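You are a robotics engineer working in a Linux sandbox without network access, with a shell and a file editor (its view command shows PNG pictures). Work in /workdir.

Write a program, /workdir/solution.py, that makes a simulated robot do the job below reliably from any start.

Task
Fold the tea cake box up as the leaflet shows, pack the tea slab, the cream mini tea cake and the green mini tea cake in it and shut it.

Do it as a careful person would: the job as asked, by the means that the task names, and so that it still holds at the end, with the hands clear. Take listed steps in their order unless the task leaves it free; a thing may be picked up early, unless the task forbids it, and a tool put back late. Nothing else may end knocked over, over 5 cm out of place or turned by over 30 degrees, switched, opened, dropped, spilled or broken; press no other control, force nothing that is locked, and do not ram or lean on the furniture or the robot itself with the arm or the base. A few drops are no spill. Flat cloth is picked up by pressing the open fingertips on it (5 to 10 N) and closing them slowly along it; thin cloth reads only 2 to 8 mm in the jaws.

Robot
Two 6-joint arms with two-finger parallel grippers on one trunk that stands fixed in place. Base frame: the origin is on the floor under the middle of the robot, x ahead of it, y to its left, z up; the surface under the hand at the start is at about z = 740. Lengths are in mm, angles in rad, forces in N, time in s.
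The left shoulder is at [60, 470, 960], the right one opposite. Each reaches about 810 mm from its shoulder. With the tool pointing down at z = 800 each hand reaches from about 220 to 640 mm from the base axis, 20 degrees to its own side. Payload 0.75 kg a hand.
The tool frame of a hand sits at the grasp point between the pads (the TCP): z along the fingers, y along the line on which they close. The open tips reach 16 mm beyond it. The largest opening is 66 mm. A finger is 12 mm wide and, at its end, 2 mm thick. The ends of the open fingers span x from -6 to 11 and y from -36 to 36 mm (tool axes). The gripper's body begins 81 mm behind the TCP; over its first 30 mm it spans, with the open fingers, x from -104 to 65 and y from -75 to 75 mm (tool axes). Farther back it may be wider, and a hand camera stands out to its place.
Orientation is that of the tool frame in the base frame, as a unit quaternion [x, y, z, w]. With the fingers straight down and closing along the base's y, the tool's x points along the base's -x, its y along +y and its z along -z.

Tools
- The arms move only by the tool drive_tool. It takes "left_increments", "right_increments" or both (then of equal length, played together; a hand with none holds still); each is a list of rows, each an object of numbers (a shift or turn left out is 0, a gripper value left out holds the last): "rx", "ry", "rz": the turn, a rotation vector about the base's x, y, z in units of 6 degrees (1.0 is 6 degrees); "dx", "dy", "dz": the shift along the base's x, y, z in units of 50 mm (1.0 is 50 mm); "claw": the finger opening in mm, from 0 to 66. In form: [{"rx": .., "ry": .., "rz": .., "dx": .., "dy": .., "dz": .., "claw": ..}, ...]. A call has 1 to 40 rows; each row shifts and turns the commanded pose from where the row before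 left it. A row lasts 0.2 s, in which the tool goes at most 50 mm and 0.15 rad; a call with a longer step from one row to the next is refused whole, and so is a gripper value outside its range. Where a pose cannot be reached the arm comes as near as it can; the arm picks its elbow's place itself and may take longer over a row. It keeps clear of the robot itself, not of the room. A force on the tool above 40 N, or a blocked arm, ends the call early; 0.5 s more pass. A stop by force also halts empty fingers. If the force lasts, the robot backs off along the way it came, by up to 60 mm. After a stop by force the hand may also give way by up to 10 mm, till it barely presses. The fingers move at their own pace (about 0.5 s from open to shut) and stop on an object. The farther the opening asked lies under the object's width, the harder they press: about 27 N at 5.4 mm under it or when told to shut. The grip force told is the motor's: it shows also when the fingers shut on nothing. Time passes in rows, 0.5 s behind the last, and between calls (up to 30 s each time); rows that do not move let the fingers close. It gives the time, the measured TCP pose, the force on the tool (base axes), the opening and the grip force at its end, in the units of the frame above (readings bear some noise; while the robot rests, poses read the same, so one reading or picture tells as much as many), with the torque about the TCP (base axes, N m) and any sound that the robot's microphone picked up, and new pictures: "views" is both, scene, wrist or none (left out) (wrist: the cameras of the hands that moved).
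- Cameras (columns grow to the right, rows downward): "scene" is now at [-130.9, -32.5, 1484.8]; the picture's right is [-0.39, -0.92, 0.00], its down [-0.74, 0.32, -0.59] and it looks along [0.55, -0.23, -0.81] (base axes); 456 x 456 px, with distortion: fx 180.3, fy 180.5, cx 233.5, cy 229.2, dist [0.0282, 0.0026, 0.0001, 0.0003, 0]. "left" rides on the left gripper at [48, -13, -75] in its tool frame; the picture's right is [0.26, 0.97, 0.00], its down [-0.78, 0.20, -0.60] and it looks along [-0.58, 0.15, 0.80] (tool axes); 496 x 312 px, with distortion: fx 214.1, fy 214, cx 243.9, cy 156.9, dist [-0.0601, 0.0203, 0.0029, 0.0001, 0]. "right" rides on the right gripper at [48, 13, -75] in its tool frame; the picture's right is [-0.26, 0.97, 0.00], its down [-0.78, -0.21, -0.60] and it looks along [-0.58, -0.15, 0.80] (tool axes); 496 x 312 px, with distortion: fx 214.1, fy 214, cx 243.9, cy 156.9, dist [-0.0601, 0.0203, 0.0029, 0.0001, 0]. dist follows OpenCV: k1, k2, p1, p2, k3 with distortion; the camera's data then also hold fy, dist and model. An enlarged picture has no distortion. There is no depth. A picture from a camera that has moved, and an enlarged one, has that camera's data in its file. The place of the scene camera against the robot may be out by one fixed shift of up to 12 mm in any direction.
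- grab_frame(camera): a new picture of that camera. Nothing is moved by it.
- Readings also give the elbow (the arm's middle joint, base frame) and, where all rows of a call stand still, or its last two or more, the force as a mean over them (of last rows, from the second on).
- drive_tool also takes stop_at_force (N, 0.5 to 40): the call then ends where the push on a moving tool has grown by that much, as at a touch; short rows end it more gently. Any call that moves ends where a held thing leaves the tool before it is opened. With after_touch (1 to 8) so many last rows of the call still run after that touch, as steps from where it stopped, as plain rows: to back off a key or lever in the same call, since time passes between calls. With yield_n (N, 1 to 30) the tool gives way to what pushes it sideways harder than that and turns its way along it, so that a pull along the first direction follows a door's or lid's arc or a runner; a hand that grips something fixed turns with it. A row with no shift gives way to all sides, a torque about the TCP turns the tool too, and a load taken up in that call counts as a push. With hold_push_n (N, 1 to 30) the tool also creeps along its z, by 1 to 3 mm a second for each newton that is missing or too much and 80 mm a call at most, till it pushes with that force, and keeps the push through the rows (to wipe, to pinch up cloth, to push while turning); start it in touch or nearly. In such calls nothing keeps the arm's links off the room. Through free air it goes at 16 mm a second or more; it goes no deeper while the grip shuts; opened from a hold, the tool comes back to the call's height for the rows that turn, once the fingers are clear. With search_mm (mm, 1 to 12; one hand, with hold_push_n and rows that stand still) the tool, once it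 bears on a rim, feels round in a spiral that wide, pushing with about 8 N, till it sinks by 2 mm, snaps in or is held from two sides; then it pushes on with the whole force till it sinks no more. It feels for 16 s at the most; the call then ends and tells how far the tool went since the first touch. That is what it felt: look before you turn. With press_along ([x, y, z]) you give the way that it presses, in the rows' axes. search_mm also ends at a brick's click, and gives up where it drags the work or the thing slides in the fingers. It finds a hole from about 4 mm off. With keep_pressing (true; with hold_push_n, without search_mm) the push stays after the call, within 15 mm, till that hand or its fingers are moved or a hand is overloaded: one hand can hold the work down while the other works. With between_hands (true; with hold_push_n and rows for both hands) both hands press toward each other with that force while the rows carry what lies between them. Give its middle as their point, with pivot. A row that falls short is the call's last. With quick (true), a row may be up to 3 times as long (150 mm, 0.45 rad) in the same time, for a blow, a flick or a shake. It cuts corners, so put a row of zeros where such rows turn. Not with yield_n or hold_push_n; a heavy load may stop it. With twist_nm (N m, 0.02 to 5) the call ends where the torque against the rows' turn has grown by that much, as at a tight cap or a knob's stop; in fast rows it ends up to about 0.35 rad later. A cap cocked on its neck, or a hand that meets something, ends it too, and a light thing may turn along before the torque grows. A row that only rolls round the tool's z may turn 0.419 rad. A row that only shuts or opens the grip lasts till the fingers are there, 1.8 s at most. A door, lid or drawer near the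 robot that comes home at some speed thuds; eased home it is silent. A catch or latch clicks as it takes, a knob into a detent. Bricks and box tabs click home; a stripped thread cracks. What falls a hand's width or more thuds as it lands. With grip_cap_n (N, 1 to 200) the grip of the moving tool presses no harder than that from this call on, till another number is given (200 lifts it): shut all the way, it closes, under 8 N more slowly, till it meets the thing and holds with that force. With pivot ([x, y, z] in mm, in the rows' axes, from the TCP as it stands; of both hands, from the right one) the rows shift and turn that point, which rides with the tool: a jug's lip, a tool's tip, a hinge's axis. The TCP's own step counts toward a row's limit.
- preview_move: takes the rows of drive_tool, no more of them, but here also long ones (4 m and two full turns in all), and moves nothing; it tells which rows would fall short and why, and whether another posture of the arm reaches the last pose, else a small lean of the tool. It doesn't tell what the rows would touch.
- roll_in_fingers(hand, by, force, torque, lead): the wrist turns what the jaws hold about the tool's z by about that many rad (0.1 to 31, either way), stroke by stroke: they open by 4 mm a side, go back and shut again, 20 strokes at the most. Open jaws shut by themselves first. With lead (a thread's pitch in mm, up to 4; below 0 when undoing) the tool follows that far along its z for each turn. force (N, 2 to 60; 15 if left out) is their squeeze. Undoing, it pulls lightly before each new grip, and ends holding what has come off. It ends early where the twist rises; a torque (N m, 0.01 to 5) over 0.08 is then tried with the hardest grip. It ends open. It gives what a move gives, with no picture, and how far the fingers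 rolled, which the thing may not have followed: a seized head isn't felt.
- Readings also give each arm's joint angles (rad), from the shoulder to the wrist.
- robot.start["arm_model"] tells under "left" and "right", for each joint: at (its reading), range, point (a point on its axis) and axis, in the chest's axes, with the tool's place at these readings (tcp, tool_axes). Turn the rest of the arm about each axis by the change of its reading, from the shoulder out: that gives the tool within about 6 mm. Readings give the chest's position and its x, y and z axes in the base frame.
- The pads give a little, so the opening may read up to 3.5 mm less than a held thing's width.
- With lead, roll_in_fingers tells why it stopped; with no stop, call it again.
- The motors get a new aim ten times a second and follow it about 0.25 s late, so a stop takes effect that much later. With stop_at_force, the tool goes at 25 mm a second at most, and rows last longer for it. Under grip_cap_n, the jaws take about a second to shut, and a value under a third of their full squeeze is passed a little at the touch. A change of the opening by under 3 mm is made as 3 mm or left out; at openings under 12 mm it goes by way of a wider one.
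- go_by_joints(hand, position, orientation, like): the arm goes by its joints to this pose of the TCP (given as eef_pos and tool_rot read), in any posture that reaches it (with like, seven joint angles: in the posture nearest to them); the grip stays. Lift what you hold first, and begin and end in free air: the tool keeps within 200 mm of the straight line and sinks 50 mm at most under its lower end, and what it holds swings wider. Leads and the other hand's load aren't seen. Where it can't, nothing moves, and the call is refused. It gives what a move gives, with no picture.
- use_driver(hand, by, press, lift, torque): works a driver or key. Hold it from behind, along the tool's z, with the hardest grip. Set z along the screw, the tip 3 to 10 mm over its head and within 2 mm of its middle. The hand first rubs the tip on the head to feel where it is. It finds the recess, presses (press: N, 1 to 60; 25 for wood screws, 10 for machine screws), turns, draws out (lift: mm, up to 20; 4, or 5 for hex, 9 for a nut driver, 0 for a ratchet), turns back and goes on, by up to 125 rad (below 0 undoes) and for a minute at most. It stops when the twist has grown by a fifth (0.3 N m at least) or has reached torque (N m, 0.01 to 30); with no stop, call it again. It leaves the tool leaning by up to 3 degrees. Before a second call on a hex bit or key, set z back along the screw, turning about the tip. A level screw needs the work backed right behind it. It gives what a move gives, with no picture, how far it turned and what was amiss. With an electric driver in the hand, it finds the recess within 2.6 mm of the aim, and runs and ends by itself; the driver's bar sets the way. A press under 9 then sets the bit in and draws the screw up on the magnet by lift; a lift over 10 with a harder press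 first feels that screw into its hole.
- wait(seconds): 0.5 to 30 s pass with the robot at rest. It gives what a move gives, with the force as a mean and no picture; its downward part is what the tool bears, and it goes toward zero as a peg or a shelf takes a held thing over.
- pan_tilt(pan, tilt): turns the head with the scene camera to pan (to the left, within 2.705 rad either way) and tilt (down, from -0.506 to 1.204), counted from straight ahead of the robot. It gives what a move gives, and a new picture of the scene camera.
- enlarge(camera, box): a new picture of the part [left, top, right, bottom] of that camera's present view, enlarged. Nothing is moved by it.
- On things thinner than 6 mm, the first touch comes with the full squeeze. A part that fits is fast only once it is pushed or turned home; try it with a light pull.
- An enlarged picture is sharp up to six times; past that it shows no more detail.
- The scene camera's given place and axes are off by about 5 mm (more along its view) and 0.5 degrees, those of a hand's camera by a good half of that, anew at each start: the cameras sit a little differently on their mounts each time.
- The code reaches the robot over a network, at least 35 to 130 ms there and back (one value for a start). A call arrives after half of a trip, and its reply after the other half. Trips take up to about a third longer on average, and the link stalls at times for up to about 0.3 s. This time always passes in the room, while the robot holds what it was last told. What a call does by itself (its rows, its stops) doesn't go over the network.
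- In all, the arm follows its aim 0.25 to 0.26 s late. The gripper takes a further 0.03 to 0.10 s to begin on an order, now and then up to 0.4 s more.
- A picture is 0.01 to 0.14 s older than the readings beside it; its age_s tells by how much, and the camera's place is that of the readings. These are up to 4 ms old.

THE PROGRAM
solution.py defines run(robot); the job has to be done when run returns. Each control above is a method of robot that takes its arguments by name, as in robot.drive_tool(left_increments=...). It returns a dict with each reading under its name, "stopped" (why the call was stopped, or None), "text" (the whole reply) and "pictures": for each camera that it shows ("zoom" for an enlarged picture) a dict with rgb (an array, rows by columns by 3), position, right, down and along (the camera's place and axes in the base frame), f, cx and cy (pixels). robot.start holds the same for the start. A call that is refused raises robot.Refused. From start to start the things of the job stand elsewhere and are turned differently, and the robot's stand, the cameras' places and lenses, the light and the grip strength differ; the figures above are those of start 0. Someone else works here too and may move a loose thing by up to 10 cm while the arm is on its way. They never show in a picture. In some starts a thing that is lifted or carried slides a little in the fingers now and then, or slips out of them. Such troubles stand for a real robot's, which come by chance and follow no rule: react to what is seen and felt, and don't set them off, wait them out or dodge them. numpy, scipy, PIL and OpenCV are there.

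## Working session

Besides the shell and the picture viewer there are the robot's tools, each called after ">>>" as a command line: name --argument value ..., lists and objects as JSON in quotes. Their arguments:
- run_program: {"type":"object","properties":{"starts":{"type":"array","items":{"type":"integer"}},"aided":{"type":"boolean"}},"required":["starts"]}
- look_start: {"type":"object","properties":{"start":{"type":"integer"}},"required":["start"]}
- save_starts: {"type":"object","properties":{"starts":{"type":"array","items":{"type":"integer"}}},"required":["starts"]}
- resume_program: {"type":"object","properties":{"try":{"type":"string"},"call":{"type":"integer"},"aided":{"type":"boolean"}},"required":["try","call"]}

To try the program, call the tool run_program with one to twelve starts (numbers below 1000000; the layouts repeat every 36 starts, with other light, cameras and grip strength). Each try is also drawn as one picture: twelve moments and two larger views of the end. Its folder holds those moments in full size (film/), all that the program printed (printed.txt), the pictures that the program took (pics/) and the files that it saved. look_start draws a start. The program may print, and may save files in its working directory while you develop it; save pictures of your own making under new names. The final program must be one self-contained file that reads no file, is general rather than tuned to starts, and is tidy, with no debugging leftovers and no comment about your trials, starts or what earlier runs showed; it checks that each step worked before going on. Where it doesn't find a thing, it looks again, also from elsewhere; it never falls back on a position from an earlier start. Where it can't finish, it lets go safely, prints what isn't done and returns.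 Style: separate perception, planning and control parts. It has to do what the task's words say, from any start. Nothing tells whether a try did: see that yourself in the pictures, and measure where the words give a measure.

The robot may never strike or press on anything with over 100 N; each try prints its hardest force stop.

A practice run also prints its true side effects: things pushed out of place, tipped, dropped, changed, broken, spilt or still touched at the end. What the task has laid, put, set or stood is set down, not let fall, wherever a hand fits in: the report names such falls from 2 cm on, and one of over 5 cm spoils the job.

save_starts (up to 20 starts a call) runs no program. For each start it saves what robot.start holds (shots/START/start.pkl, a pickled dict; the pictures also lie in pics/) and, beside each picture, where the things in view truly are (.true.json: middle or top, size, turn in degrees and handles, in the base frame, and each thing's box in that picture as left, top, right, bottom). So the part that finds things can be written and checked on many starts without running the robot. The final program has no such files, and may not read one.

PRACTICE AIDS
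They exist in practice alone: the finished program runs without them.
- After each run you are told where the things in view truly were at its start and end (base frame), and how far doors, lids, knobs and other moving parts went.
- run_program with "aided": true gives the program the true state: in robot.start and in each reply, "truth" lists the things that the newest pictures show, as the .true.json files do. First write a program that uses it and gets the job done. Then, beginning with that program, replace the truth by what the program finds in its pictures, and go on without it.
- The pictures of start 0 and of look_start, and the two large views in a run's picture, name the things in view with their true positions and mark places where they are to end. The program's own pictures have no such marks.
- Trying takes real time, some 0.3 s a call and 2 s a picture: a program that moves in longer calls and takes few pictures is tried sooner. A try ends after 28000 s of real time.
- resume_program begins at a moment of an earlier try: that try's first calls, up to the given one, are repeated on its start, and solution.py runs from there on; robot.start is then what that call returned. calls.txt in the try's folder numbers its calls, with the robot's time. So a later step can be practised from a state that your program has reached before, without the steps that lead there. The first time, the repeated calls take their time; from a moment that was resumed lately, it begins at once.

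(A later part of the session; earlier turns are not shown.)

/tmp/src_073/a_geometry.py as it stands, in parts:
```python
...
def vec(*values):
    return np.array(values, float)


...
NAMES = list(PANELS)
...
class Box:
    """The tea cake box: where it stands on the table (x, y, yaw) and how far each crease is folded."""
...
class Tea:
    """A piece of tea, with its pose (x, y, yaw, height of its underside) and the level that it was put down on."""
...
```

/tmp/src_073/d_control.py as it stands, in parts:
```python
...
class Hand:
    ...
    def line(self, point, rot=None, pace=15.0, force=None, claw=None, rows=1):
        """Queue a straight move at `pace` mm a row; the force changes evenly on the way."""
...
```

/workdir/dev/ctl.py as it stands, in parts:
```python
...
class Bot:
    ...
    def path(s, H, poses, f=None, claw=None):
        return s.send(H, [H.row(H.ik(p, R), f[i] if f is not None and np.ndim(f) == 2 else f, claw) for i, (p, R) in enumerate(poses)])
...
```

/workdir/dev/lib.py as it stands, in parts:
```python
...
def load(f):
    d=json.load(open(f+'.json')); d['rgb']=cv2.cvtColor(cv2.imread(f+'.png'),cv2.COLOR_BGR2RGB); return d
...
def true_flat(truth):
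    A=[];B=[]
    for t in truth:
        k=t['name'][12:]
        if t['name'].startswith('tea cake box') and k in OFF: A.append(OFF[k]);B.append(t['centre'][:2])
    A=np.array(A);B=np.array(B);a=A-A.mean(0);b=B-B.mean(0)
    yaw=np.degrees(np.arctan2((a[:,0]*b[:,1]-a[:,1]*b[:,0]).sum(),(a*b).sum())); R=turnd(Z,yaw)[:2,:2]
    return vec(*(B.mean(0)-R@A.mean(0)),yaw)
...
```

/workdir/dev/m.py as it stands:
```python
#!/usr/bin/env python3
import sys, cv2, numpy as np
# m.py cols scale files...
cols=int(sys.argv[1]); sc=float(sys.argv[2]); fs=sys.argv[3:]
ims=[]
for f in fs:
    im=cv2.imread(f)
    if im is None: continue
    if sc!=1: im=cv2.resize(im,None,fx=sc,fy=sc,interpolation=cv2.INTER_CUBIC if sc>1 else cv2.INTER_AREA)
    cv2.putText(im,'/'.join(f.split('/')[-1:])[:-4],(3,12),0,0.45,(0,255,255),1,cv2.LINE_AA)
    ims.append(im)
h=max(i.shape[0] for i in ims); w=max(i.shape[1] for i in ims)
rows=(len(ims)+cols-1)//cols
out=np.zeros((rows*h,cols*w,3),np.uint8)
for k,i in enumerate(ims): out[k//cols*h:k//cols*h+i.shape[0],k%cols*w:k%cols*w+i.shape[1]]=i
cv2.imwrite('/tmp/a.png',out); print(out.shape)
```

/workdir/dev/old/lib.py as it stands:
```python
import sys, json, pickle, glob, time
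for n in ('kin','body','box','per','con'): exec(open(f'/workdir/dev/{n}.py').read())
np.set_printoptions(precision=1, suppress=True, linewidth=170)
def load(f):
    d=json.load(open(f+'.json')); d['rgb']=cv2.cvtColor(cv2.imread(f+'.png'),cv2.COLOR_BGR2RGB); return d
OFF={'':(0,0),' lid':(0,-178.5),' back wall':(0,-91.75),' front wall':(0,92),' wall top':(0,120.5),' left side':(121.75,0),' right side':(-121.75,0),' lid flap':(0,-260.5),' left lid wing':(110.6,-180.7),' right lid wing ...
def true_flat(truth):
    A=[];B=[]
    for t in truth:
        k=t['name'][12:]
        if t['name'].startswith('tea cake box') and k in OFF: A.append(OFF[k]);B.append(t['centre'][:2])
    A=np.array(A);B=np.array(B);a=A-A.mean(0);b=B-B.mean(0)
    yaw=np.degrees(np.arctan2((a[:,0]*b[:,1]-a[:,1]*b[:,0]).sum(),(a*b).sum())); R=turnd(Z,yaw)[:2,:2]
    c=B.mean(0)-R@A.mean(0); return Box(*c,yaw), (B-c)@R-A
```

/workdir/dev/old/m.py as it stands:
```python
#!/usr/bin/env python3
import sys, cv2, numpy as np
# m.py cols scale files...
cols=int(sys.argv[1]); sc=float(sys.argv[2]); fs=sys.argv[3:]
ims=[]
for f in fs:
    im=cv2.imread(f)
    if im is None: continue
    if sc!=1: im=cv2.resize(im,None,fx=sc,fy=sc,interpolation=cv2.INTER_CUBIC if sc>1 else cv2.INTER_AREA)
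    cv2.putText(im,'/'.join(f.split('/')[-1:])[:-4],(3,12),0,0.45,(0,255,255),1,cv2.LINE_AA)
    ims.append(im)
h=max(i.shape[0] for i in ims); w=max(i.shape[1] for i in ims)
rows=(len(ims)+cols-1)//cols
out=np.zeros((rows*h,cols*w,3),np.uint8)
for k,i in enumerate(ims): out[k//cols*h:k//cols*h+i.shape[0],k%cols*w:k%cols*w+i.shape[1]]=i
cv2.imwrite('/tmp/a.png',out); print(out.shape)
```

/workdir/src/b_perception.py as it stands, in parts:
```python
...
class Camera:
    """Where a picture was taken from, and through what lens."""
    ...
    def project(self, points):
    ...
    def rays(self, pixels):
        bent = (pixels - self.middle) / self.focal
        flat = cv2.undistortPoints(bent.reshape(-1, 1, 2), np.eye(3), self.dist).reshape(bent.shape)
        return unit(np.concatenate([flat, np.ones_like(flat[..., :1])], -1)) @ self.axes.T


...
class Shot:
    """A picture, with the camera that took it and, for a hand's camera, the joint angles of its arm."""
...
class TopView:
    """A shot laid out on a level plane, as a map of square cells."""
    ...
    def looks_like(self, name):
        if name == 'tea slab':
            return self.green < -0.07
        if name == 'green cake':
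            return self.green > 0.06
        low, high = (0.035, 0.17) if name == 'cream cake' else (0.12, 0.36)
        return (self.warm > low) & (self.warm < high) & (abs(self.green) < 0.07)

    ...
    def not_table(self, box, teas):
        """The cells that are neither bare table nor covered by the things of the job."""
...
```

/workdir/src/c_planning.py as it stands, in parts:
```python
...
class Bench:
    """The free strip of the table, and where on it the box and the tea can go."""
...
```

```bash
cd /workdir && ls runs/074_start32 runs/074_start32/pics | head -40; cat dev/lib.py; cat dev/dry.py; cat dev/debug.py; cat dev/b.py
```

```text
runs/074_start32:
calls.txt
film
film.png
pics
printed.txt
solution.py

runs/074_start32/pics:
000_left.json
000_left.png
000_right.json
000_right.png
000_scene.json
000_scene.png
001_scene.json
001_scene.png
006_zoom.json
006_zoom.png
007_zoom.json
007_zoom.png
010_left.json
010_left.png
012_left.json
012_left.png
015_left.json
015_left.png
017_left.json
017_left.png
020_left.json
020_left.png
023_left.json
023_left.png
026_zoom.json
026_zoom.png
029_right.json
029_right.png
031_right.json
031_right.png
034_right.json
import sys, json, pickle, glob, time
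for n in sorted(glob.glob('/workdir/src/[a-e]_*.py')): exec(compile(open(n).read(),n,'exec'))
np.set_printoptions(precision=1, suppress=True, linewidth=170)
def load(f):
    d=json.load(open(f+'.json')); d['rgb']=cv2.cvtColor(cv2.imread(f+'.png'),cv2.COLOR_BGR2RGB); return d
OFF={'':(0,0),' lid':(0,-178.5),' back wall':(0,-91.75),' front wall':(0,92),' wall top':(0,120.5),' left side':(121.75,0),' right side':(-121.75,0),' lid flap':(0,-260.5),' left lid wing':(110.6,-180.7),' right lid wing':(-110.6,-180.7),' right back ear':(-122,-91),' left back ear':(122,-91),' right front ear':(-122,92.5),' left front ear':(122,92.5)}
def true_flat(truth):
    A=[];B=[]
    for t in truth:
        k=t['name'][12:]
        if t['name'].startswith('tea cake box') and k in OFF: A.append(OFF[k]);B.append(t['centre'][:2])
    A=np.array(A);B=np.array(B);a=A-A.mean(0);b=B-B.mean(0)
    yaw=np.degrees(np.arctan2((a[:,0]*b[:,1]-a[:,1]*b[:,0]).sum(),(a*b).sum())); R=turnd(Z,yaw)[:2,:2]
    return vec(*(B.mean(0)-R@A.mean(0)),yaw)
def overlay(rgb,cam,box,k=2):
    o=BoxOutline(cam,box); im=cv2.resize(np.uint8(rgb)[...,::-1],None,fx=k,fy=k,interpolation=cv2.INTER_CUBIC)
    for u,r in zip(o.pixels(cam,box),o.rim): cv2.circle(im,tuple(np.round((u+.5)*k-.5).astype(int).tolist()),1,(0,255,0) if r else (255,0,0),-1)
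    return im
# dry run with a perfect kinematic robot and perfect eyes: checks reach, clearances and code errors.  dry.py START... [-v]
import sys; sys.path.insert(0, '/workdir/dev')
from lib import *
LAY = {0: (595, 230), 1: (635, 230), 2: (700, 295), 3: (640, 235), 4: (580, 230), 5: (535, 230), 6: (640, 250), 7: (690, 285), 8: (525, 230), 9: (695, 290), 10: (545, 230), 11: (695, 295)}
class Fake:
    class Refused(Exception): pass
    def __init__(s, n):
        s.start = pickle.load(open(f'/workdir/shots/{n}/start.pkl', 'rb')); s.t = 0; s.calls = 0; s.r = dict(s.start, stopped=None, heard='click, click')
        d = json.load(open(f'/workdir/shots/{n}/pics/000_scene.true.json')); s.truth = d if isinstance(d, list) else d.get('things', d)
    def drive_tool(s, **k):
        s.calls += 1; s.r = dict(s.r)
        for h, g in SIDES.items():
            rows = k.get(h + '_increments') or []
            p = np.array(s.r[h + '_eef_pos'], float); R = Rotation.from_quat(s.r[h + '_tool_rot']); q = np.array(s.r[h + '_joint angles'])[Hand.JOINTS]
            for w in rows:
                p = p + 50 * np.array([w.get(a, 0) for a in ('dx', 'dy', 'dz')]); R = Rotation.from_rotvec(np.radians(6) * np.array([w.get(a, 0) for a in ('rx', 'ry', 'rz')])) * R
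                q = Arm(g).inverse(p, R.as_matrix(), q)[0]
                if 'claw' in w: s.r[h + '_opening'] = w['claw']
            s.r[h + '_eef_pos'] = p; s.r[h + '_tool_rot'] = R.as_quat(); s.r[h + '_joint angles'] = np.insert(q, 2, 0)
            if rows: n = len(rows)
        s.t += n * .2 + .6; return s.r
    def pan_tilt(s, **k): return s.r
Hand.SLACK = Hand.SLACK * 0; Arm.sag = lambda s, q: 0 * q
REAL = Hand.STIFFNESS; Hand.STIFFNESS = Hand.STIFFNESS * 1e6
def count(r=True):
    def f(*a, **k): F.pics += 1; return r
    return f
Eyes.track_box = Eyes.sight_box = Eyes.track_tea = Eyes.refind_tea = count(); Eyes.wrist = lambda *a: None
Eyes.find_box = lambda s, *p: s.belief.guess('pose', F.pose)
def find_tea(s, *teas):
    for t, p in zip(teas, F.teas): t.pose = p
Eyes.find_tea = find_tea
class View:
    def not_table(s, *a):
        g = TopView.GRID.reshape(-1, 2); return g[(g[:, 0] >= F.back) | (g[:, 0] <= F.edge) | (g[:, 1] < -540)]
Eyes.survey = lambda s: View()
def after(name, f):
    old = getattr(Moves, name)
    def new(s, *a, **k):
        r = old(s, *a, **k); v = f(s, *a); return r if v is None else v
    setattr(Moves, name, new)
after('pinch_ear', lambda s, h, e: s.belief.guess(e.panel, 93)); after('drag', lambda s, h, g: F.moves.append(g.round().astype(int).tolist()))
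after('lift_clear', lambda s: F.k == 8 and [s.belief.guess(p, 75) for p in ('far side', 'near side')] and None)
Moves.holds = lambda s, t: True
after('raise_lid', lambda s, a: s.belief.expect(LID_STATES[2], 2)); after('press_lid', lambda s: s.belief.expect(LID_STATES[0], 2))
_look = Job.look
def look(s, *a, **k):
    if JITTER and F.moves and F.seen != len(F.moves):
        F.seen = len(F.moves); s.belief.guess('pose', s.belief['pose'] + RNG.choice([-1, 1], 3) * vec(5.9 + 8 * (RNG.random() < .5), 8.9, 4.4))
    return _look(s, *a, **k)
Job.look = look; JITTER = '-j' in sys.argv; RNG = np.random.default_rng(int(time.time()))
_prep = Job.prepare
def prepare(s):
    _prep(s)
    if JITTER:
        v = pickle.load(open(sorted(glob.glob(RNG.choice(glob.glob('/workdir/runs/070*')) + '/snap*.pkl'))[-1], 'rb'))['values']; s.belief.values[:36] = v[:36]; s.bench.errors = s.belief['right']
Job.prepare = prepare
def points(blocks):
    return np.vstack([np.stack(np.meshgrid(*[np.linspace(a, b, 2 + int((b - a) / 30)) for a, b in blk]), -1).reshape(-1, 3) for blk in blocks])
_step, _go = Hand.step, Driver.go
def step(self, q, force=None, claw=None):
    n = len(self.path); _step(self, q, force, claw); self.claw = claw if claw is not None else getattr(self, 'claw', 66)
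    cmd = q + self.arm.torques(q, self.force, self.aim()[0]) / REAL + vec(0, .012 - .03, 0, 0, 0, 0)
    self.trace = getattr(self, 'trace', []) + [(q, self.claw, min((cmd - Arm.LIMITS[:, 0]).min(), (Arm.LIMITS[:, 1] - cmd).min()))] * (len(self.path) - n)
def go(self, **o):
    T = [getattr(h, 'trace', []) or [(h.q, getattr(h, 'claw', 66), 1)] for h in self.hands]
    if any(h.path for h in self.hands):
        m = dict.fromkeys(('hands', 'plate', 'J5', 'stand', 'room', 'card'), 1e3); box = self.hands[0].belief.box(); E = box.placed(EDGE_PANELS, EDGE_POINTS); E = E[E[:, 2] > TABLE + 8]
        for i in range(0, max(map(len, T))):
            S = [t[min(i, len(t) - 1)] for t in T]
            B = [hand_blocks(h.side, s[1]) for h, s in zip(self.hands, S)]; P = [h.arm.forward(s[0]) for h, s in zip(self.hands, S)]
            pts = [PTS(h.side, round(s[1] / 6) * 6) @ p[1].T + p[0] for h, s, p in zip(self.hands, S, P)]; A = np.vstack(pts)
            if np.linalg.norm(P[0][0] - P[1][0]) < 350: m['hands'] = min(m['hands'], hand_gap(B[0], *P[0], pts[1]), hand_gap(B[1], *P[1], pts[0]))
            m['plate'] = min(m['plate'], np.maximum(A[:, 0] - 185, A[:, 2] - 833).min()); m['stand'] = min(m['stand'], np.maximum(F.back - A[:, 0] + .15 * (A[:, 2] - TABLE), A[:, 2] - 1010).min())
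            m['J5'] = min(m['J5'], *[np.degrees(abs(s[0][4])) for h, s in zip(self.hands, S) if h.path]); m['room'] = min(m['room'], *[s[2] * 100 for s in S])
            for b, p in zip(B, P):
                if len(E) and p[0][2] < 900: m['card'] = min(m['card'], hand_gap(b[:4], *p, E))
        w = [f'{n}={v:.0f}' for (n, v), lim in zip(m.items(), (15, 10, 12, 10, 5, 8)) if v < lim]
        f = sys._getframe(1); names = []
        while len(names) < 2:
            if f.f_code.co_name not in ('go', 'new', 'achieve', 'reached', 'finger_on_lid', 'feel_lid'): names.append(f.f_code.co_name)
            f = f.f_back
        if w: F.warn.append(f"{F.k}:{'<'.join(names)} {' '.join(w)}")
    for h in self.hands: h.trace = []
    _go(self, **o)
import functools
PTS = functools.cache(lambda side, o: points(hand_blocks(side, o)))
Hand.step, Driver.go = step, go
_w = Moves.let_go
def withdraw(s): print('   TROUBLE step', F.k, sys.exc_info()[1]); [setattr(h, 'trace', []) for h in s.hands]; _w(s)
Moves.let_go = withdraw
_t = Bench.transfer
def transfer(s, tea, *a, **k):
    r = _t(s, tea, *a, **k); show = lambda rot: f'f{np.degrees(np.arctan2(-rot[1, 0], -rot[0, 0])):.0f} l{np.degrees(np.arccos(-rot[2, 2])):.0f}'
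    if '-v' in sys.argv or not r: print('   transfer', tea.name, tea.pose[:3], r and f'{show(r.take)} -> {r.spot[:3]} {show(r.put)}')
    return r
Bench.transfer = transfer
_s = Job.steps
def steps(job):
    def w(k, st):
        def f(*a): F.k = k; st(*a)
        return f
    return [(what, w(k, st), *r) for k, (what, st, *r) in enumerate(_s(job))]
Job.steps = steps; Job.TRIES = 2
if __name__ == '__main__':
  for n in [int(v) for v in sys.argv[1:] if v[0] != '-']:
    F = Fake(n); F.back, F.edge = LAY[n]; F.pose = true_flat(F.truth); F.pics = 0; F.warn = []; F.moves = []; F.seen = 0
    T = [t for t in F.truth if t['name'] == 'tea slab'] + [t for t in F.truth if t['name'] == 'mini tea cake']
    F.teas = [vec(*t['centre'][:2], t['yaw'], TABLE) for t in T]
    F.teas += [vec(400, -440, 0, TABLE), vec(500, -440, 0, TABLE)][:3 - len(T)]
    print('== layout', n, F.pose); run(F); print('   calls', F.calls, 'pics', F.pics, f'time {F.t:.0f}', F.moves); print('   ', '; '.join(dict.fromkeys(F.warn)))


# ===== debug layer (development only) =====
import zlib, base64, inspect, json, pickle, sys, time as _time
np.set_printoptions(precision=1, suppress=True, linewidth=200)
SHORT = {'left side': 'FS', 'right side': 'NS', 'left front ear': 'Ffe', 'right front ear': 'Nfe', 'left back ear': 'Fbe', 'right back ear': 'Nbe', 'front wall': 'fw', 'wall top': 'top', 'inner wall': 'inn', 'back wall': 'bw', 'lid': 'lid', 'left lid wing': 'Fw', 'right lid wing': 'Nw', 'lid flap': 'flap'}
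MINE = dict(zip(['far side', 'near side', 'far front ear', 'near front ear', 'far back ear', 'near back ear', 'front wall', 'wall top', 'inner wall', 'back wall', 'lid', 'far wing', 'near wing', 'flap'], SHORT.values()))
class D:
    log = open('log.txt', 'w', buffering=1); calls = 0; t = 0; ang = {}; last = {}; box = None; teas = []; n = 0; job = None; step = 0; reading = {}; rgb = None; heard = ''
def say(*a, loud=False):
    print(f'{D.calls:3d}', *a, file=D.log)
    if loud: print(f'{D.calls:3d}', *a)
def take_truth(r):
    teas = []
    for t in r.get('truth') or []:
        if t['name'] == 'tea cake box': D.box = vec(*t['centre'][:2], (t['yaw'] % 360) - 180); D.tilt = t.get('tilt')
        elif 'now' in t and t['name'][13:] in SHORT: D.ang[SHORT[t['name'][13:]]] = t['now']
        elif t['name'] in ('tea slab', 'mini tea cake'): teas.append((t['name'], vec(*t['centre']), t.get('yaw')))
    if teas: D.teas = teas
def changes():
    out = []
    for k, v in D.ang.items():
        if abs(v - D.last.get(k, 0)) > .9: out.append(f'{k}={v:.0f}'); D.last[k] = v
    if D.box is not None and (abs(D.box - D.last.get('box', 0)).max() > 1.5 or D.tilt): out.append(f'box={D.box.astype(int).tolist()}' + (f' TILT {D.tilt}' if D.tilt else '')); D.last['box'] = D.box
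    out.append(D.heard); D.heard = ''
    return ' '.join(out)
class Proxy:
    def __init__(s, robot): s.robot = robot; s.start = robot.start; s.Refused = robot.Refused; take_truth(robot.start)
    def __getattr__(s, name):
        def call(**k):
            D.calls += 1
            r = getattr(s.robot, name)(**k); D.t = r.get('time', D.t); take_truth(r)
            if name == 'drive_tool': D.reading = r
            if r.get('heard'): D.heard += f" HEARD {r['heard']}"
            if r.get('stopped'): say('STOP', r['stopped'][:110], loud='held thing' not in r['stopped'])
            for p in (r.get('pictures') or {}).values(): D.rgb = p['rgb']
            return r
        return call
def caller():
    f = sys._getframe(2); names = []
    while f and len(names) < 2:
        if f.f_code.co_name not in ('go', 'achieve', '<lambda>', 'reached', 'finger_on_lid', 'feel_lid', 'done', 'find', 'search'): names.append(f.f_code.co_name)
        f = f.f_back
    return '<'.join(names)
_go = Driver.go
def go(self, **o):
    moved = [h for h in self.hands if h.path]
    if not moved: return
    if caller().split('<')[0] in ('park', 'lift_clear', 'zero', 'settle', 'calibrate'): return _go(self, **o)
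    try: _go(self, **o)
    finally:
        b = self.hands[0].belief.box()
        say(caller().split('<')[0], *[f"{h.name[0].upper()}{b.local(h.where()[0]).round().astype(int).tolist()} e{np.round(-h.lag() @ b.rot).astype(int).tolist()} F{np.round(D.reading[h.name + '_force']).astype(int).tolist()} o{h.opening:.0f}".replace(', ', ',') for h in moved], changes())
Driver.go = go
def draw(pixels, marks, tag):
    k = 2 if D.rgb.shape[1] < 600 else 1
    im = cv2.resize(np.uint8(D.rgb)[..., ::-1], None, fx=k, fy=k, interpolation=cv2.INTER_CUBIC)
    for u, m in zip(pixels, marks): cv2.circle(im, tuple(np.round((u + .5) * k - .5).astype(int).tolist()), 1, (0, 255, 0) if m else (255, 0, 0), -1)
    cv2.imwrite(f'o{D.calls:03d}_{tag}.jpg', im, [cv2.IMWRITE_JPEG_QUALITY, 85])
_fit = Belief.fit
def fit(self, shot, reaches, tries=1):
    f = _fit(self, shot, reaches, tries)
    if getattr(D, 'shot', None) is not shot or len(reaches) < 4 or f.merit > D.fit.merit: D.fit = f
    D.shot = shot
    return f
Belief.fit = fit
def watch_box(name):
    old = getattr(Eyes, name)
    def new(self, *a, **k):
        t0 = _time.process_time(); ok = old(self, *a, **k); f, b = D.fit, self.belief
        box, cam = b.box(f.values), b.camera(D.shot, f.values); o = BoxOutline(cam, box); draw(o.pixels(cam, box), o.rim, D.shot.source)
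        panels = a[0] if name == 'track_box' and a else ()
        if len(a) > 2 and len(a[2]) > 1: panels = ('back wall', 'lid', 'flap')
        if not (ok and 'calibrate' in caller() and f.share > .9): say(f"  {name[0]}<{caller().split('<')[0]} {'' if ok else 'FAIL '}{f.share:.2f}/{f.hits} {box.pose}" + (f' err {box.pose - D.box}' if D.box is not None else ''),
            *[f'{MINE[p]}={box.folds[p]:.0f}' + (f'({D.ang[MINE[p]]:.0f})' if MINE[p] in D.ang else '') for p in dict.fromkeys(panels)], changes())
        return ok
    setattr(Eyes, name, new)
watch_box('track_box'); watch_box('sight_box')
_Fit = Fit.__init__
def Fit_init(self, *a, **k):
    _Fit(self, *a, **k); D.fits = getattr(D, 'fits', [])[-13:] + [self]
Fit.__init__ = Fit_init
_track_tea = Eyes.track_tea
def track_tea(self, tea, shot, *a):
    before = tea.pose; ok = _track_tea(self, tea, shot, *a); f = max(D.fits, key=lambda f: f.merit); cam = self.belief.camera(shot)
    o = TeaOutline(tea, cam, f.values); draw(o.pixels(cam, f.values), [0] * 999, 'tea')
    true = min(D.teas, key=lambda t: np.linalg.norm(t[1][:2] - f.values[:2])) if D.teas else None
    if not (ok and shot.source == 'scene' and f.share > .8 and abs(f.values - before)[:2].max() < 4): say(f"  {tea.name} {shot.source} {'' if ok else 'FAIL '}{f.share:.2f}/{f.hits} {f.values} shift {f.values - before}" + (f' true {true[1]} {true[2]}' if true else ''))
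    return ok
Eyes.track_tea = track_tea
_find_tea = TopView.find_tea
def find_tea(self, tea):
    r = _find_tea(self, tea); say('  find_tea', tea.name, r[0], f'{r[1]:.2f}'); return r
TopView.find_tea = find_tea
_transfer = Bench.transfer
def transfer(self, tea, *a, **k):
    t0 = _time.process_time(); r = _transfer(self, tea, *a, **k)
    show = lambda rot: f'facing {np.degrees(np.arctan2(-rot[1, 0], -rot[0, 0])):.0f} lean {np.degrees(np.arccos(-rot[2, 2])):.0f}'
    say('  transfer', tea.name, tea.pose, r and f'{show(r.take)} -> {r.spot} {show(r.put)}', f'{_time.process_time() - t0:.1f}s'); return r
Bench.transfer = transfer
_feel = Moves.feel_lid
def feel_lid(self):
    r = _feel(self); say(f'  felt lid={r:.0f} r={self.lid_radius:.0f} box', self.box.pose, 'err', D.box is not None and self.box.pose - D.box); return r
Moves.feel_lid = feel_lid
_withdraw = Moves.withdraw
def withdraw(self):
    say('TROUBLE', sys.exc_info()[1], loud=True); _withdraw(self)
Moves.withdraw = withdraw
def snapshot(job):
    return dict(values=job.belief.values, cov=job.belief.covariance, bench=job.bench and dict(job.bench.__dict__, arm=None, fixtures=None), teas=[t.pose for t in job.teas], levels=[t.level for t in job.teas], step=D.step, unsure=job.moves.driver.unsure,
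                hands=[{k: getattr(h, k) for k in ('q', 'drag', 'force', 'commanded', 'queued', 'tip')} for h in job.moves.hands], calls=D.calls)
def restore(job, s):
    job.belief.values, job.belief.covariance = s['values'], s['cov']; job.moves.driver.unsure = s['unsure']
    job.bench = Bench(s['bench']['clutter'], job.belief['right']); job.bench.edge, job.bench.back = s['bench']['edge'], s['bench']['back']
    for t, p, l in zip(job.teas, s['teas'], s.get('levels', [TABLE] * 3)): t.pose, t.level = p, l; t.packed_in = job.box if job.bench.inside(t, job.box) else None
    for h, v in zip(job.moves.hands, s['hands']): h.__dict__.update(v)
def save(): pickle.dump(snapshot(D.job), open(f'snap{D.calls:03d}.pkl', 'wb'))
_look = Job.look
def look(self, *a, **k):
    r = _look(self, *a, **k)
    if self.bench: save()
    return r
Job.look = look
_steps = Job.steps
def steps(job):
    def watched(k, what, step):
        def run(*a):
            D.step = k; save(); say(f'=== {k} {what} t={D.t:.0f}')
            step(*a)
            if k == 0: say('bench', job.bench.edge, job.bench.back, 'box', job.belief['pose'], loud=True)
        return run
    D.job = job; out = [(what, watched(k, what, step), *rest) for k, (what, step, *rest) in enumerate(_steps(job))]
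    if RESUME: restore(job, RESUME)
    return out[FIRST:LAST + 1]
Job.steps = steps
_run = run
def run(robot):
    global FIRST, RESUME
    if RESUMES:
        FIRST, raw = RESUMES[min(RESUMES, key=lambda t: abs(t - robot.start['time']))]; RESUME = pickle.loads(zlib.decompress(base64.b64decode(raw))); D.calls = RESUME['calls']
    try: _run(Proxy(robot))
    finally:
        if D.job: D.step += 1; save()
        say(f'end t={D.t:.0f}', D.job and ' '.join(f'{MINE[k]}={v:.0f}' for k, v in D.job.box.folds.items() if k != 'floor'), loud=True)
#!/usr/bin/env python3
# b.py final | b.py [-l LAST] [-r RUNDIR:CALL[,RUNDIR:CALL...] [-f FIRST]] [-x extra.py] : builds solution.py
import sys, glob, base64, pickle, zlib
a = sys.argv[1:]
s = ''.join(open(f).read() for f in sorted(glob.glob('/workdir/src/[a-e]_*.py')))
if a != ['final']:
    opt = lambda k, n=1: a[a.index(k) + n] if k in a else None
    resumes = {}
    for item in (opt('-r') or '').split(','):
        if not item: continue
        run, call = item.split(':'); d = glob.glob(f'/workdir/runs/{run}*')[0]; raw = open(f'{d}/snap{int(call):03d}.pkl', 'rb').read()
        first = int(opt('-f') or pickle.loads(raw)['step'])
        t = [float(l.split()[1]) for l in open(d + '/calls.txt') if l.split()[0] == str(int(call))][0]
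        resumes[t] = first, base64.b64encode(zlib.compress(raw)).decode(); print('resume', d.split('/')[-1], 'at call', pickle.loads(raw)['calls'], 'step', first, 't', t)
    s += open('/workdir/dev/debug.py').read() + f'FIRST, LAST, RESUME, RESUMES = 0, {opt("-l") or 98}, None, {resumes!r}\n'
    if '-x' in a: s += open(opt('-x')).read()
open('/workdir/solution.py', 'w').write(s)
```

```bash
cd /workdir && python3 - <<'EOF'
import json
for s in (32,35,68,71):
    t=json.load(open(f'shots/{s}/pics/000_scene.true.json'))
    print('==',s)
    items=t if isinstance(t,list) else t.get('things',t)
    for it in items:
        n=it.get('name')
        if 'tea cake box ' in n: continue
        print(n,{k:v for k,v in it.items() if k not in('name','box')})
EOF
```

```text
== 32
tea cake box {'centre': [360.0, 311.0, 741.0], 'size': [193.0, 133.0, 3.0], 'yaw': 33.0, 'tilt': 0, 'foot_top_z': [740.0, 743.0]}
tea slab {'centre': [407.0, -73.0, 750.0], 'size': [100.0, 46.0, 20.0], 'yaw': 116.0, 'tilt': 0, 'foot_top_z': [740.0, 760.0]}
mini tea cake {'centre': [337.0, -294.0, 750.0], 'size': [56.0, 56.0, 21.0], 'yaw': 25.0, 'tilt': 0, 'foot_top_z': [740.0, 761.0]}
mini tea cake {'centre': [371.0, -189.0, 750.0], 'size': [56.0, 56.0, 21.0], 'yaw': -132.0, 'tilt': 0, 'foot_top_z': [740.0, 761.0]}
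leaflet {'centre': [681.0, -50.0, 873.0], 'size': [420.0, 193.0, 265.0], 'yaw': 90.0, 'tilt': 0, 'foot_top_z': [740.0, 1005.0]}
== 35
tea cake box {'centre': [372.0, 269.0, 741.0], 'size': [193.0, 133.0, 3.0], 'yaw': -28.0, 'tilt': 0, 'foot_top_z': [740.0, 743.0]}
tea slab {'centre': [449.0, -139.0, 750.0], 'size': [100.0, 46.0, 20.0], 'yaw': 172.0, 'tilt': 0, 'foot_top_z': [740.0, 760.0]}
mini tea cake {'centre': [331.0, -111.0, 750.0], 'size': [56.0, 56.0, 21.0], 'yaw': -83.0, 'tilt': 0, 'foot_top_z': [740.0, 761.0]}
mini tea cake {'centre': [353.0, -284.0, 750.0], 'size': [56.0, 56.0, 21.0], 'yaw': 82.0, 'tilt': 0, 'foot_top_z': [740.0, 761.0]}
== 68
tea cake box {'centre': [360.0, 311.0, 741.0], 'size': [193.0, 133.0, 3.0], 'yaw': 33.0, 'tilt': 0, 'foot_top_z': [740.0, 743.0]}
tea slab {'centre': [407.0, -73.0, 750.0], 'size': [100.0, 46.0, 20.0], 'yaw': 116.0, 'tilt': 0, 'foot_top_z': [740.0, 760.0]}
mini tea cake {'centre': [337.0, -294.0, 750.0], 'size': [56.0, 56.0, 21.0], 'yaw': 25.0, 'tilt': 0, 'foot_top_z': [740.0, 761.0]}
mini tea cake {'centre': [371.0, -189.0, 750.0], 'size': [56.0, 56.0, 21.0], 'yaw': -132.0, 'tilt': 0, 'foot_top_z': [740.0, 761.0]}
leaflet {'centre': [681.0, -50.0, 873.0], 'size': [420.0, 193.0, 265.0], 'yaw': 90.0, 'tilt': 0, 'foot_top_z': [740.0, 1005.0]}
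== 71
tea cake box {'centre': [372.0, 269.0, 741.0], 'size': [193.0, 133.0, 3.0], 'yaw': -28.0, 'tilt': 0, 'foot_top_z': [740.0, 743.0]}
tea slab {'centre': [449.0, -139.0, 750.0], 'size': [100.0, 46.0, 20.0], 'yaw': 172.0, 'tilt': 0, 'foot_top_z': [740.0, 760.0]}
mini tea cake {'centre': [331.0, -111.0, 750.0], 'size': [56.0, 56.0, 21.0], 'yaw': -83.0, 'tilt': 0, 'foot_top_z': [740.0, 761.0]}
mini tea cake {'centre': [353.0, -283.0, 750.0], 'size': [56.0, 56.0, 21.0], 'yaw': 82.0, 'tilt': 0, 'foot_top_z': [740.0, 761.0]}
leaflet {'centre': [681.0, -100.0, 873.0], 'size': [420.0, 193.0, 265.0], 'yaw': 90.0, 'tilt': 0, 'foot_top_z': [740.0, 1005.0]}
```

```bash
cd /workdir && python3 - <<'EOF'
import sys; sys.path.insert(0,'dev')
from lib import *
ims=[]
for s in (32,35):
    d=f'runs/074_start{s}/pics/'
    p=load(d+'006_zoom'); cam=Camera(p)
    gx,gy=np.meshgrid(np.arange(800,100,-1.5),np.arange(700,-700,-1.5),indexing='ij')
    px=cam.project(np.dstack([gx,gy,np.full(gx.shape,740.)])).astype(np.float32)
    im=cv2.remap(p['rgb'],px[...,0],px[...,1],cv2.INTER_CUBIC)[...,::-1].copy()
    for x in range(200,801,100):
        r=int((800-x)/1.5); cv2.line(im,(0,r),(12,r),(0,0,255)); cv2.putText(im,str(x),(14,r+4),0,.4,(0,0,255))
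    for y in range(-600,601,100):
        c=int((700-y)/1.5); cv2.line(im,(c,0),(c,12),(0,0,255)); cv2.putText(im,str(y),(c-12,24),0,.4,(0,0,255))
    ims.append(im)
    shot=Shot(p,'scene'); v=TopView(shot,cam,0)
    t=json.load(open(f'shots/{s}/pics/000_scene.true.json')); t=t if isinstance(t,list) else t['things']
    box=Box(true_flat(t),[0]*len(NAMES)); print(box.pose)
    teas=[Tea(n) for n in ('tea slab','cream cake','green cake')]
    for tea,k in zip(teas,[x for x in t if x['name'] in('tea slab','mini tea cake')]): tea.pose=vec(*k['centre'][:2],k['yaw'],740)
    cl=v.not_table(box,teas); b=Bench(cl,np.zeros(12)); print(s,b.edge,b.back)
    for x,y in b.clutter: cv2.circle(im,(int((700-y)/1.5),int((800-x)/1.5)),1,(255,0,0),-1)
cv2.imwrite('/tmp/a.png',np.vstack(ims))
EOF
```

```text
[ 360.   311.  -147.2]
32 236 600
[372.1 269.1 151.5]
35 236 588
```

View /tmp/a.png

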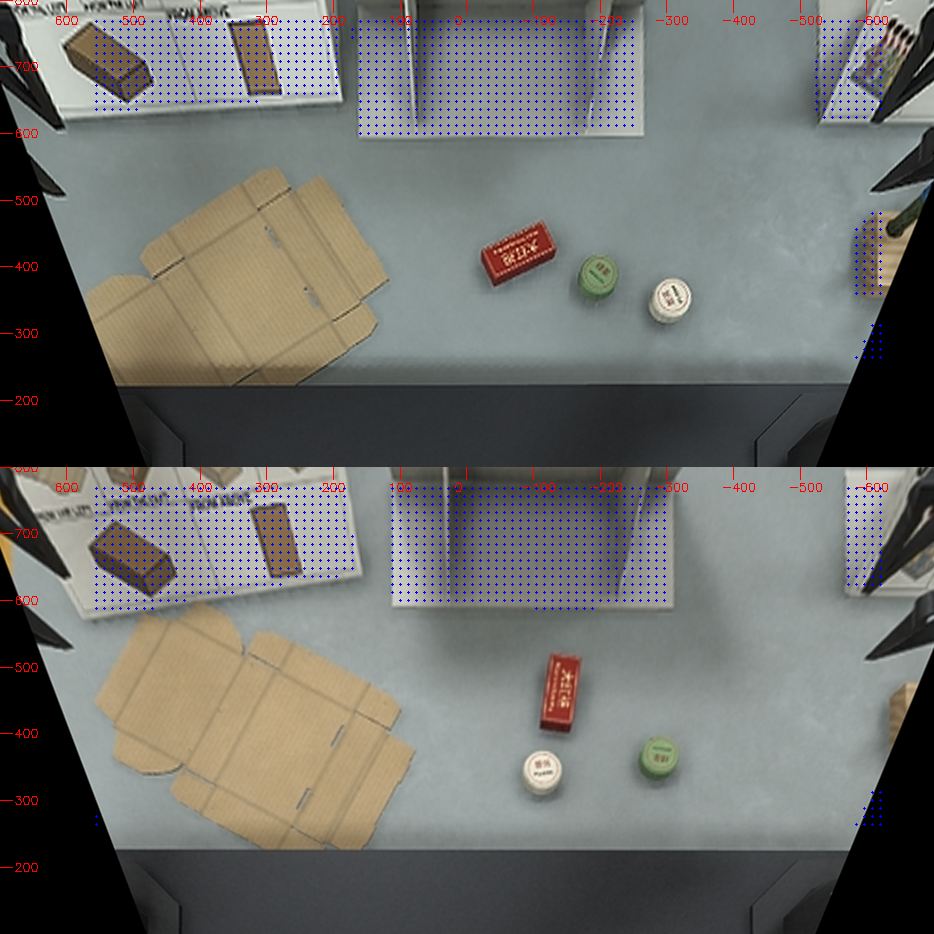

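```bash
cd /workdir && ls runs/074_start32/pics/*.png | head -24 | xargs -n1 basename | tr '\n' ' '; python3 dev/m.py 3 1 runs/074_start32/pics/0{17,20,23}_left.png $(ls runs/074_start32/pics/0[34]*_right.png | sed -n 3,5p) runs/074_start35/pics/0{17,20,23}_left.png
```

```text
000_left.png 000_right.png 000_scene.png 001_scene.png 006_zoom.png 007_zoom.png 010_left.png 012_left.png 015_left.png 017_left.png 020_left.png 023_left.png 026_zoom.png 029_right.png 031_right.png 034_right.png 036_right.png 039_right.png 042_right.png 045_zoom.png 046_zoom.png 047_zoom.png 048_zoom.png 049_zoom.png (936, 1488, 3)
```

View /tmp/a.png

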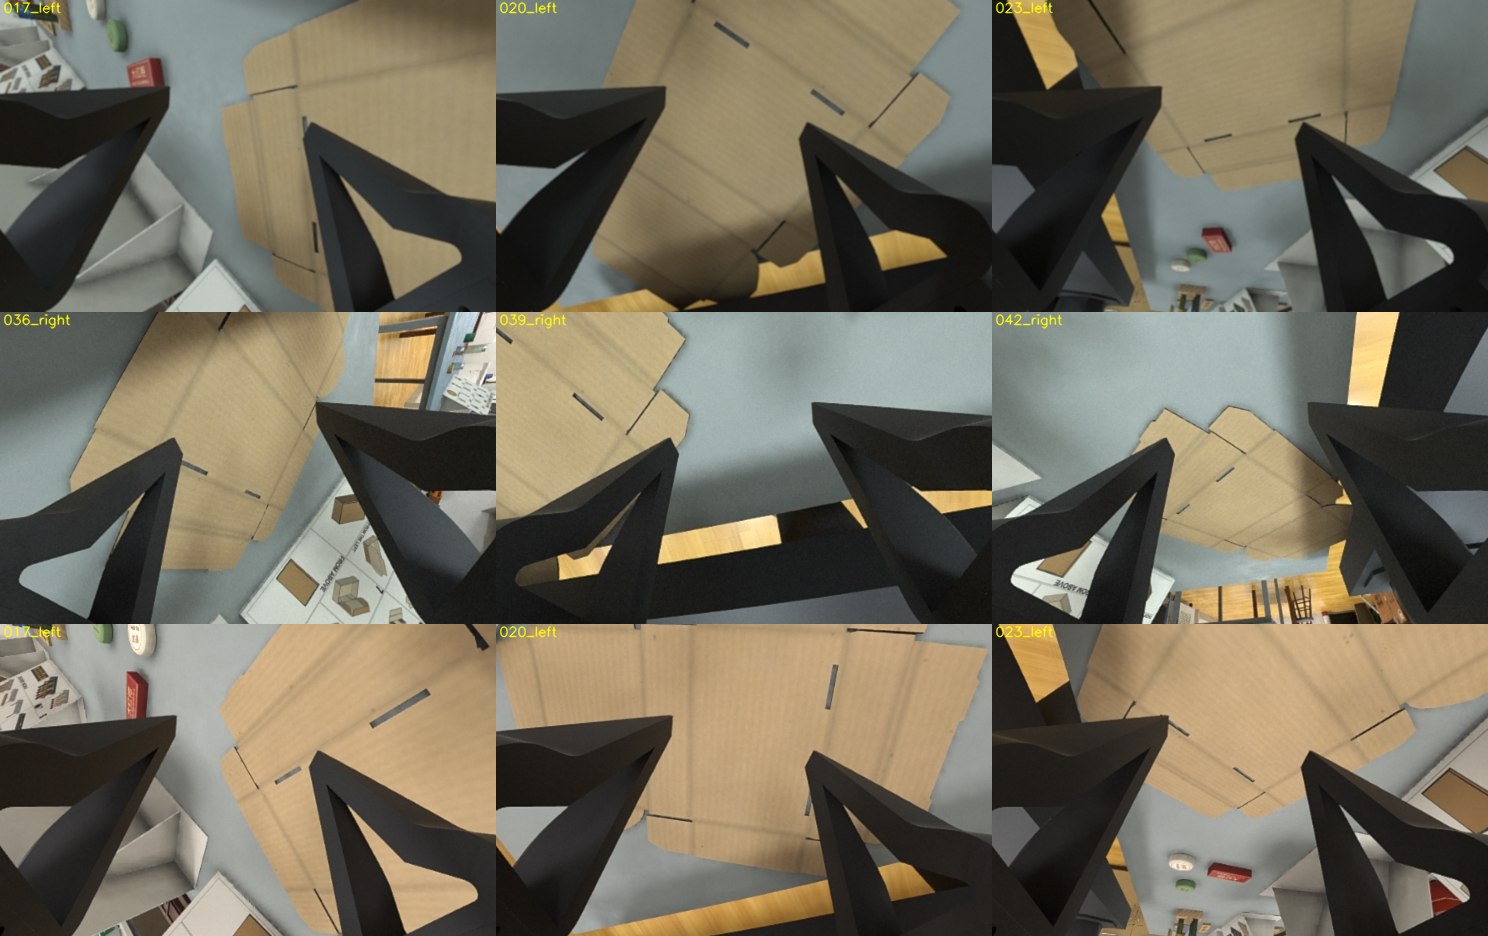

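```bash
cd /workdir && python3 - <<'EOF'
import sys; sys.path.insert(0,'dev')
from lib import *
def bp(f,px,z):
    p=load(f); c=Camera(p); r=c.rays(np.array(px,float))
    return c.position, c.position+r*((z-c.position[2])/r[:,2:3])
for z in (740,800,833,300):
    print(z, bp('runs/074_start32/pics/039_right',[(100,233),(280,204),(345,191),(285,230),(355,215),(100,259),(240,300),(380,277)],z))
print(bp('runs/074_start35/pics/020_left',[(60,292),(330,232)],740))
EOF
python3 dev/m.py 2 2 runs/074_start32/pics/039_right.png runs/074_start35/pics/039_right.png runs/074_start32/pics/042_right.png runs/074_start35/pics/042_right.png
```

```text
740 (array([314.3,  65.2, 945.7]), array([[205.6, 286.1, 740. ],
       [192.8,  67.7, 740. ],
       [190.9,  -1.8, 740. ],
       [159. ,  69.4, 740. ],
       [159. ,  -8.8, 740. ],
       [169.5, 305.5, 740. ],
       [ 66. , 148.7, 740. ],
       [ 63.1, -29.4, 740. ]]))
800 (array([314.3,  65.2, 945.7]), array([[237.3, 221.7, 800. ],
       [228.3,  67. , 800. ],
       [226.9,  17.7, 800. ],
       [204.3,  68.2, 800. ],
       [204.3,  12.8, 800. ],
       [211.8, 235.4, 800. ],
       [138.4, 124.3, 800. ],
       [136.4,  -1.8, 800. ]]))
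833 (array([314.3,  65.2, 945.7]), array([[254.7, 186.2, 833. ],
       [247.7,  66.6, 833. ],
       [246.7,  28.5, 833. ],
       [229.2,  67.5, 833. ],
       [229.2,  24.6, 833. ],
       [235. , 196.9, 833. ],
       [178.3, 110.9, 833. ],
       [176.7,  13.4, 833. ]]))
300 (array([314.3,  65.2, 945.7]), array([[ -27. ,  758.6,  300. ],
       [ -67. ,   73. ,  300. ],
       [ -73.2, -145.2,  300. ],
       [-173.2,   78.3,  300. ],
       [-173.1, -167.2,  300. ],
       [-140.1,  819.7,  300. ],
       [-465.2,  327.2,  300. ],
       [-474.1, -231.6,  300. ]]))
(array([395.5, 238.8, 952.7]), array([[233.6, 757.1, 740. ],
       [235.5, 254.9, 740. ]]))
(1248, 1984, 3)
```

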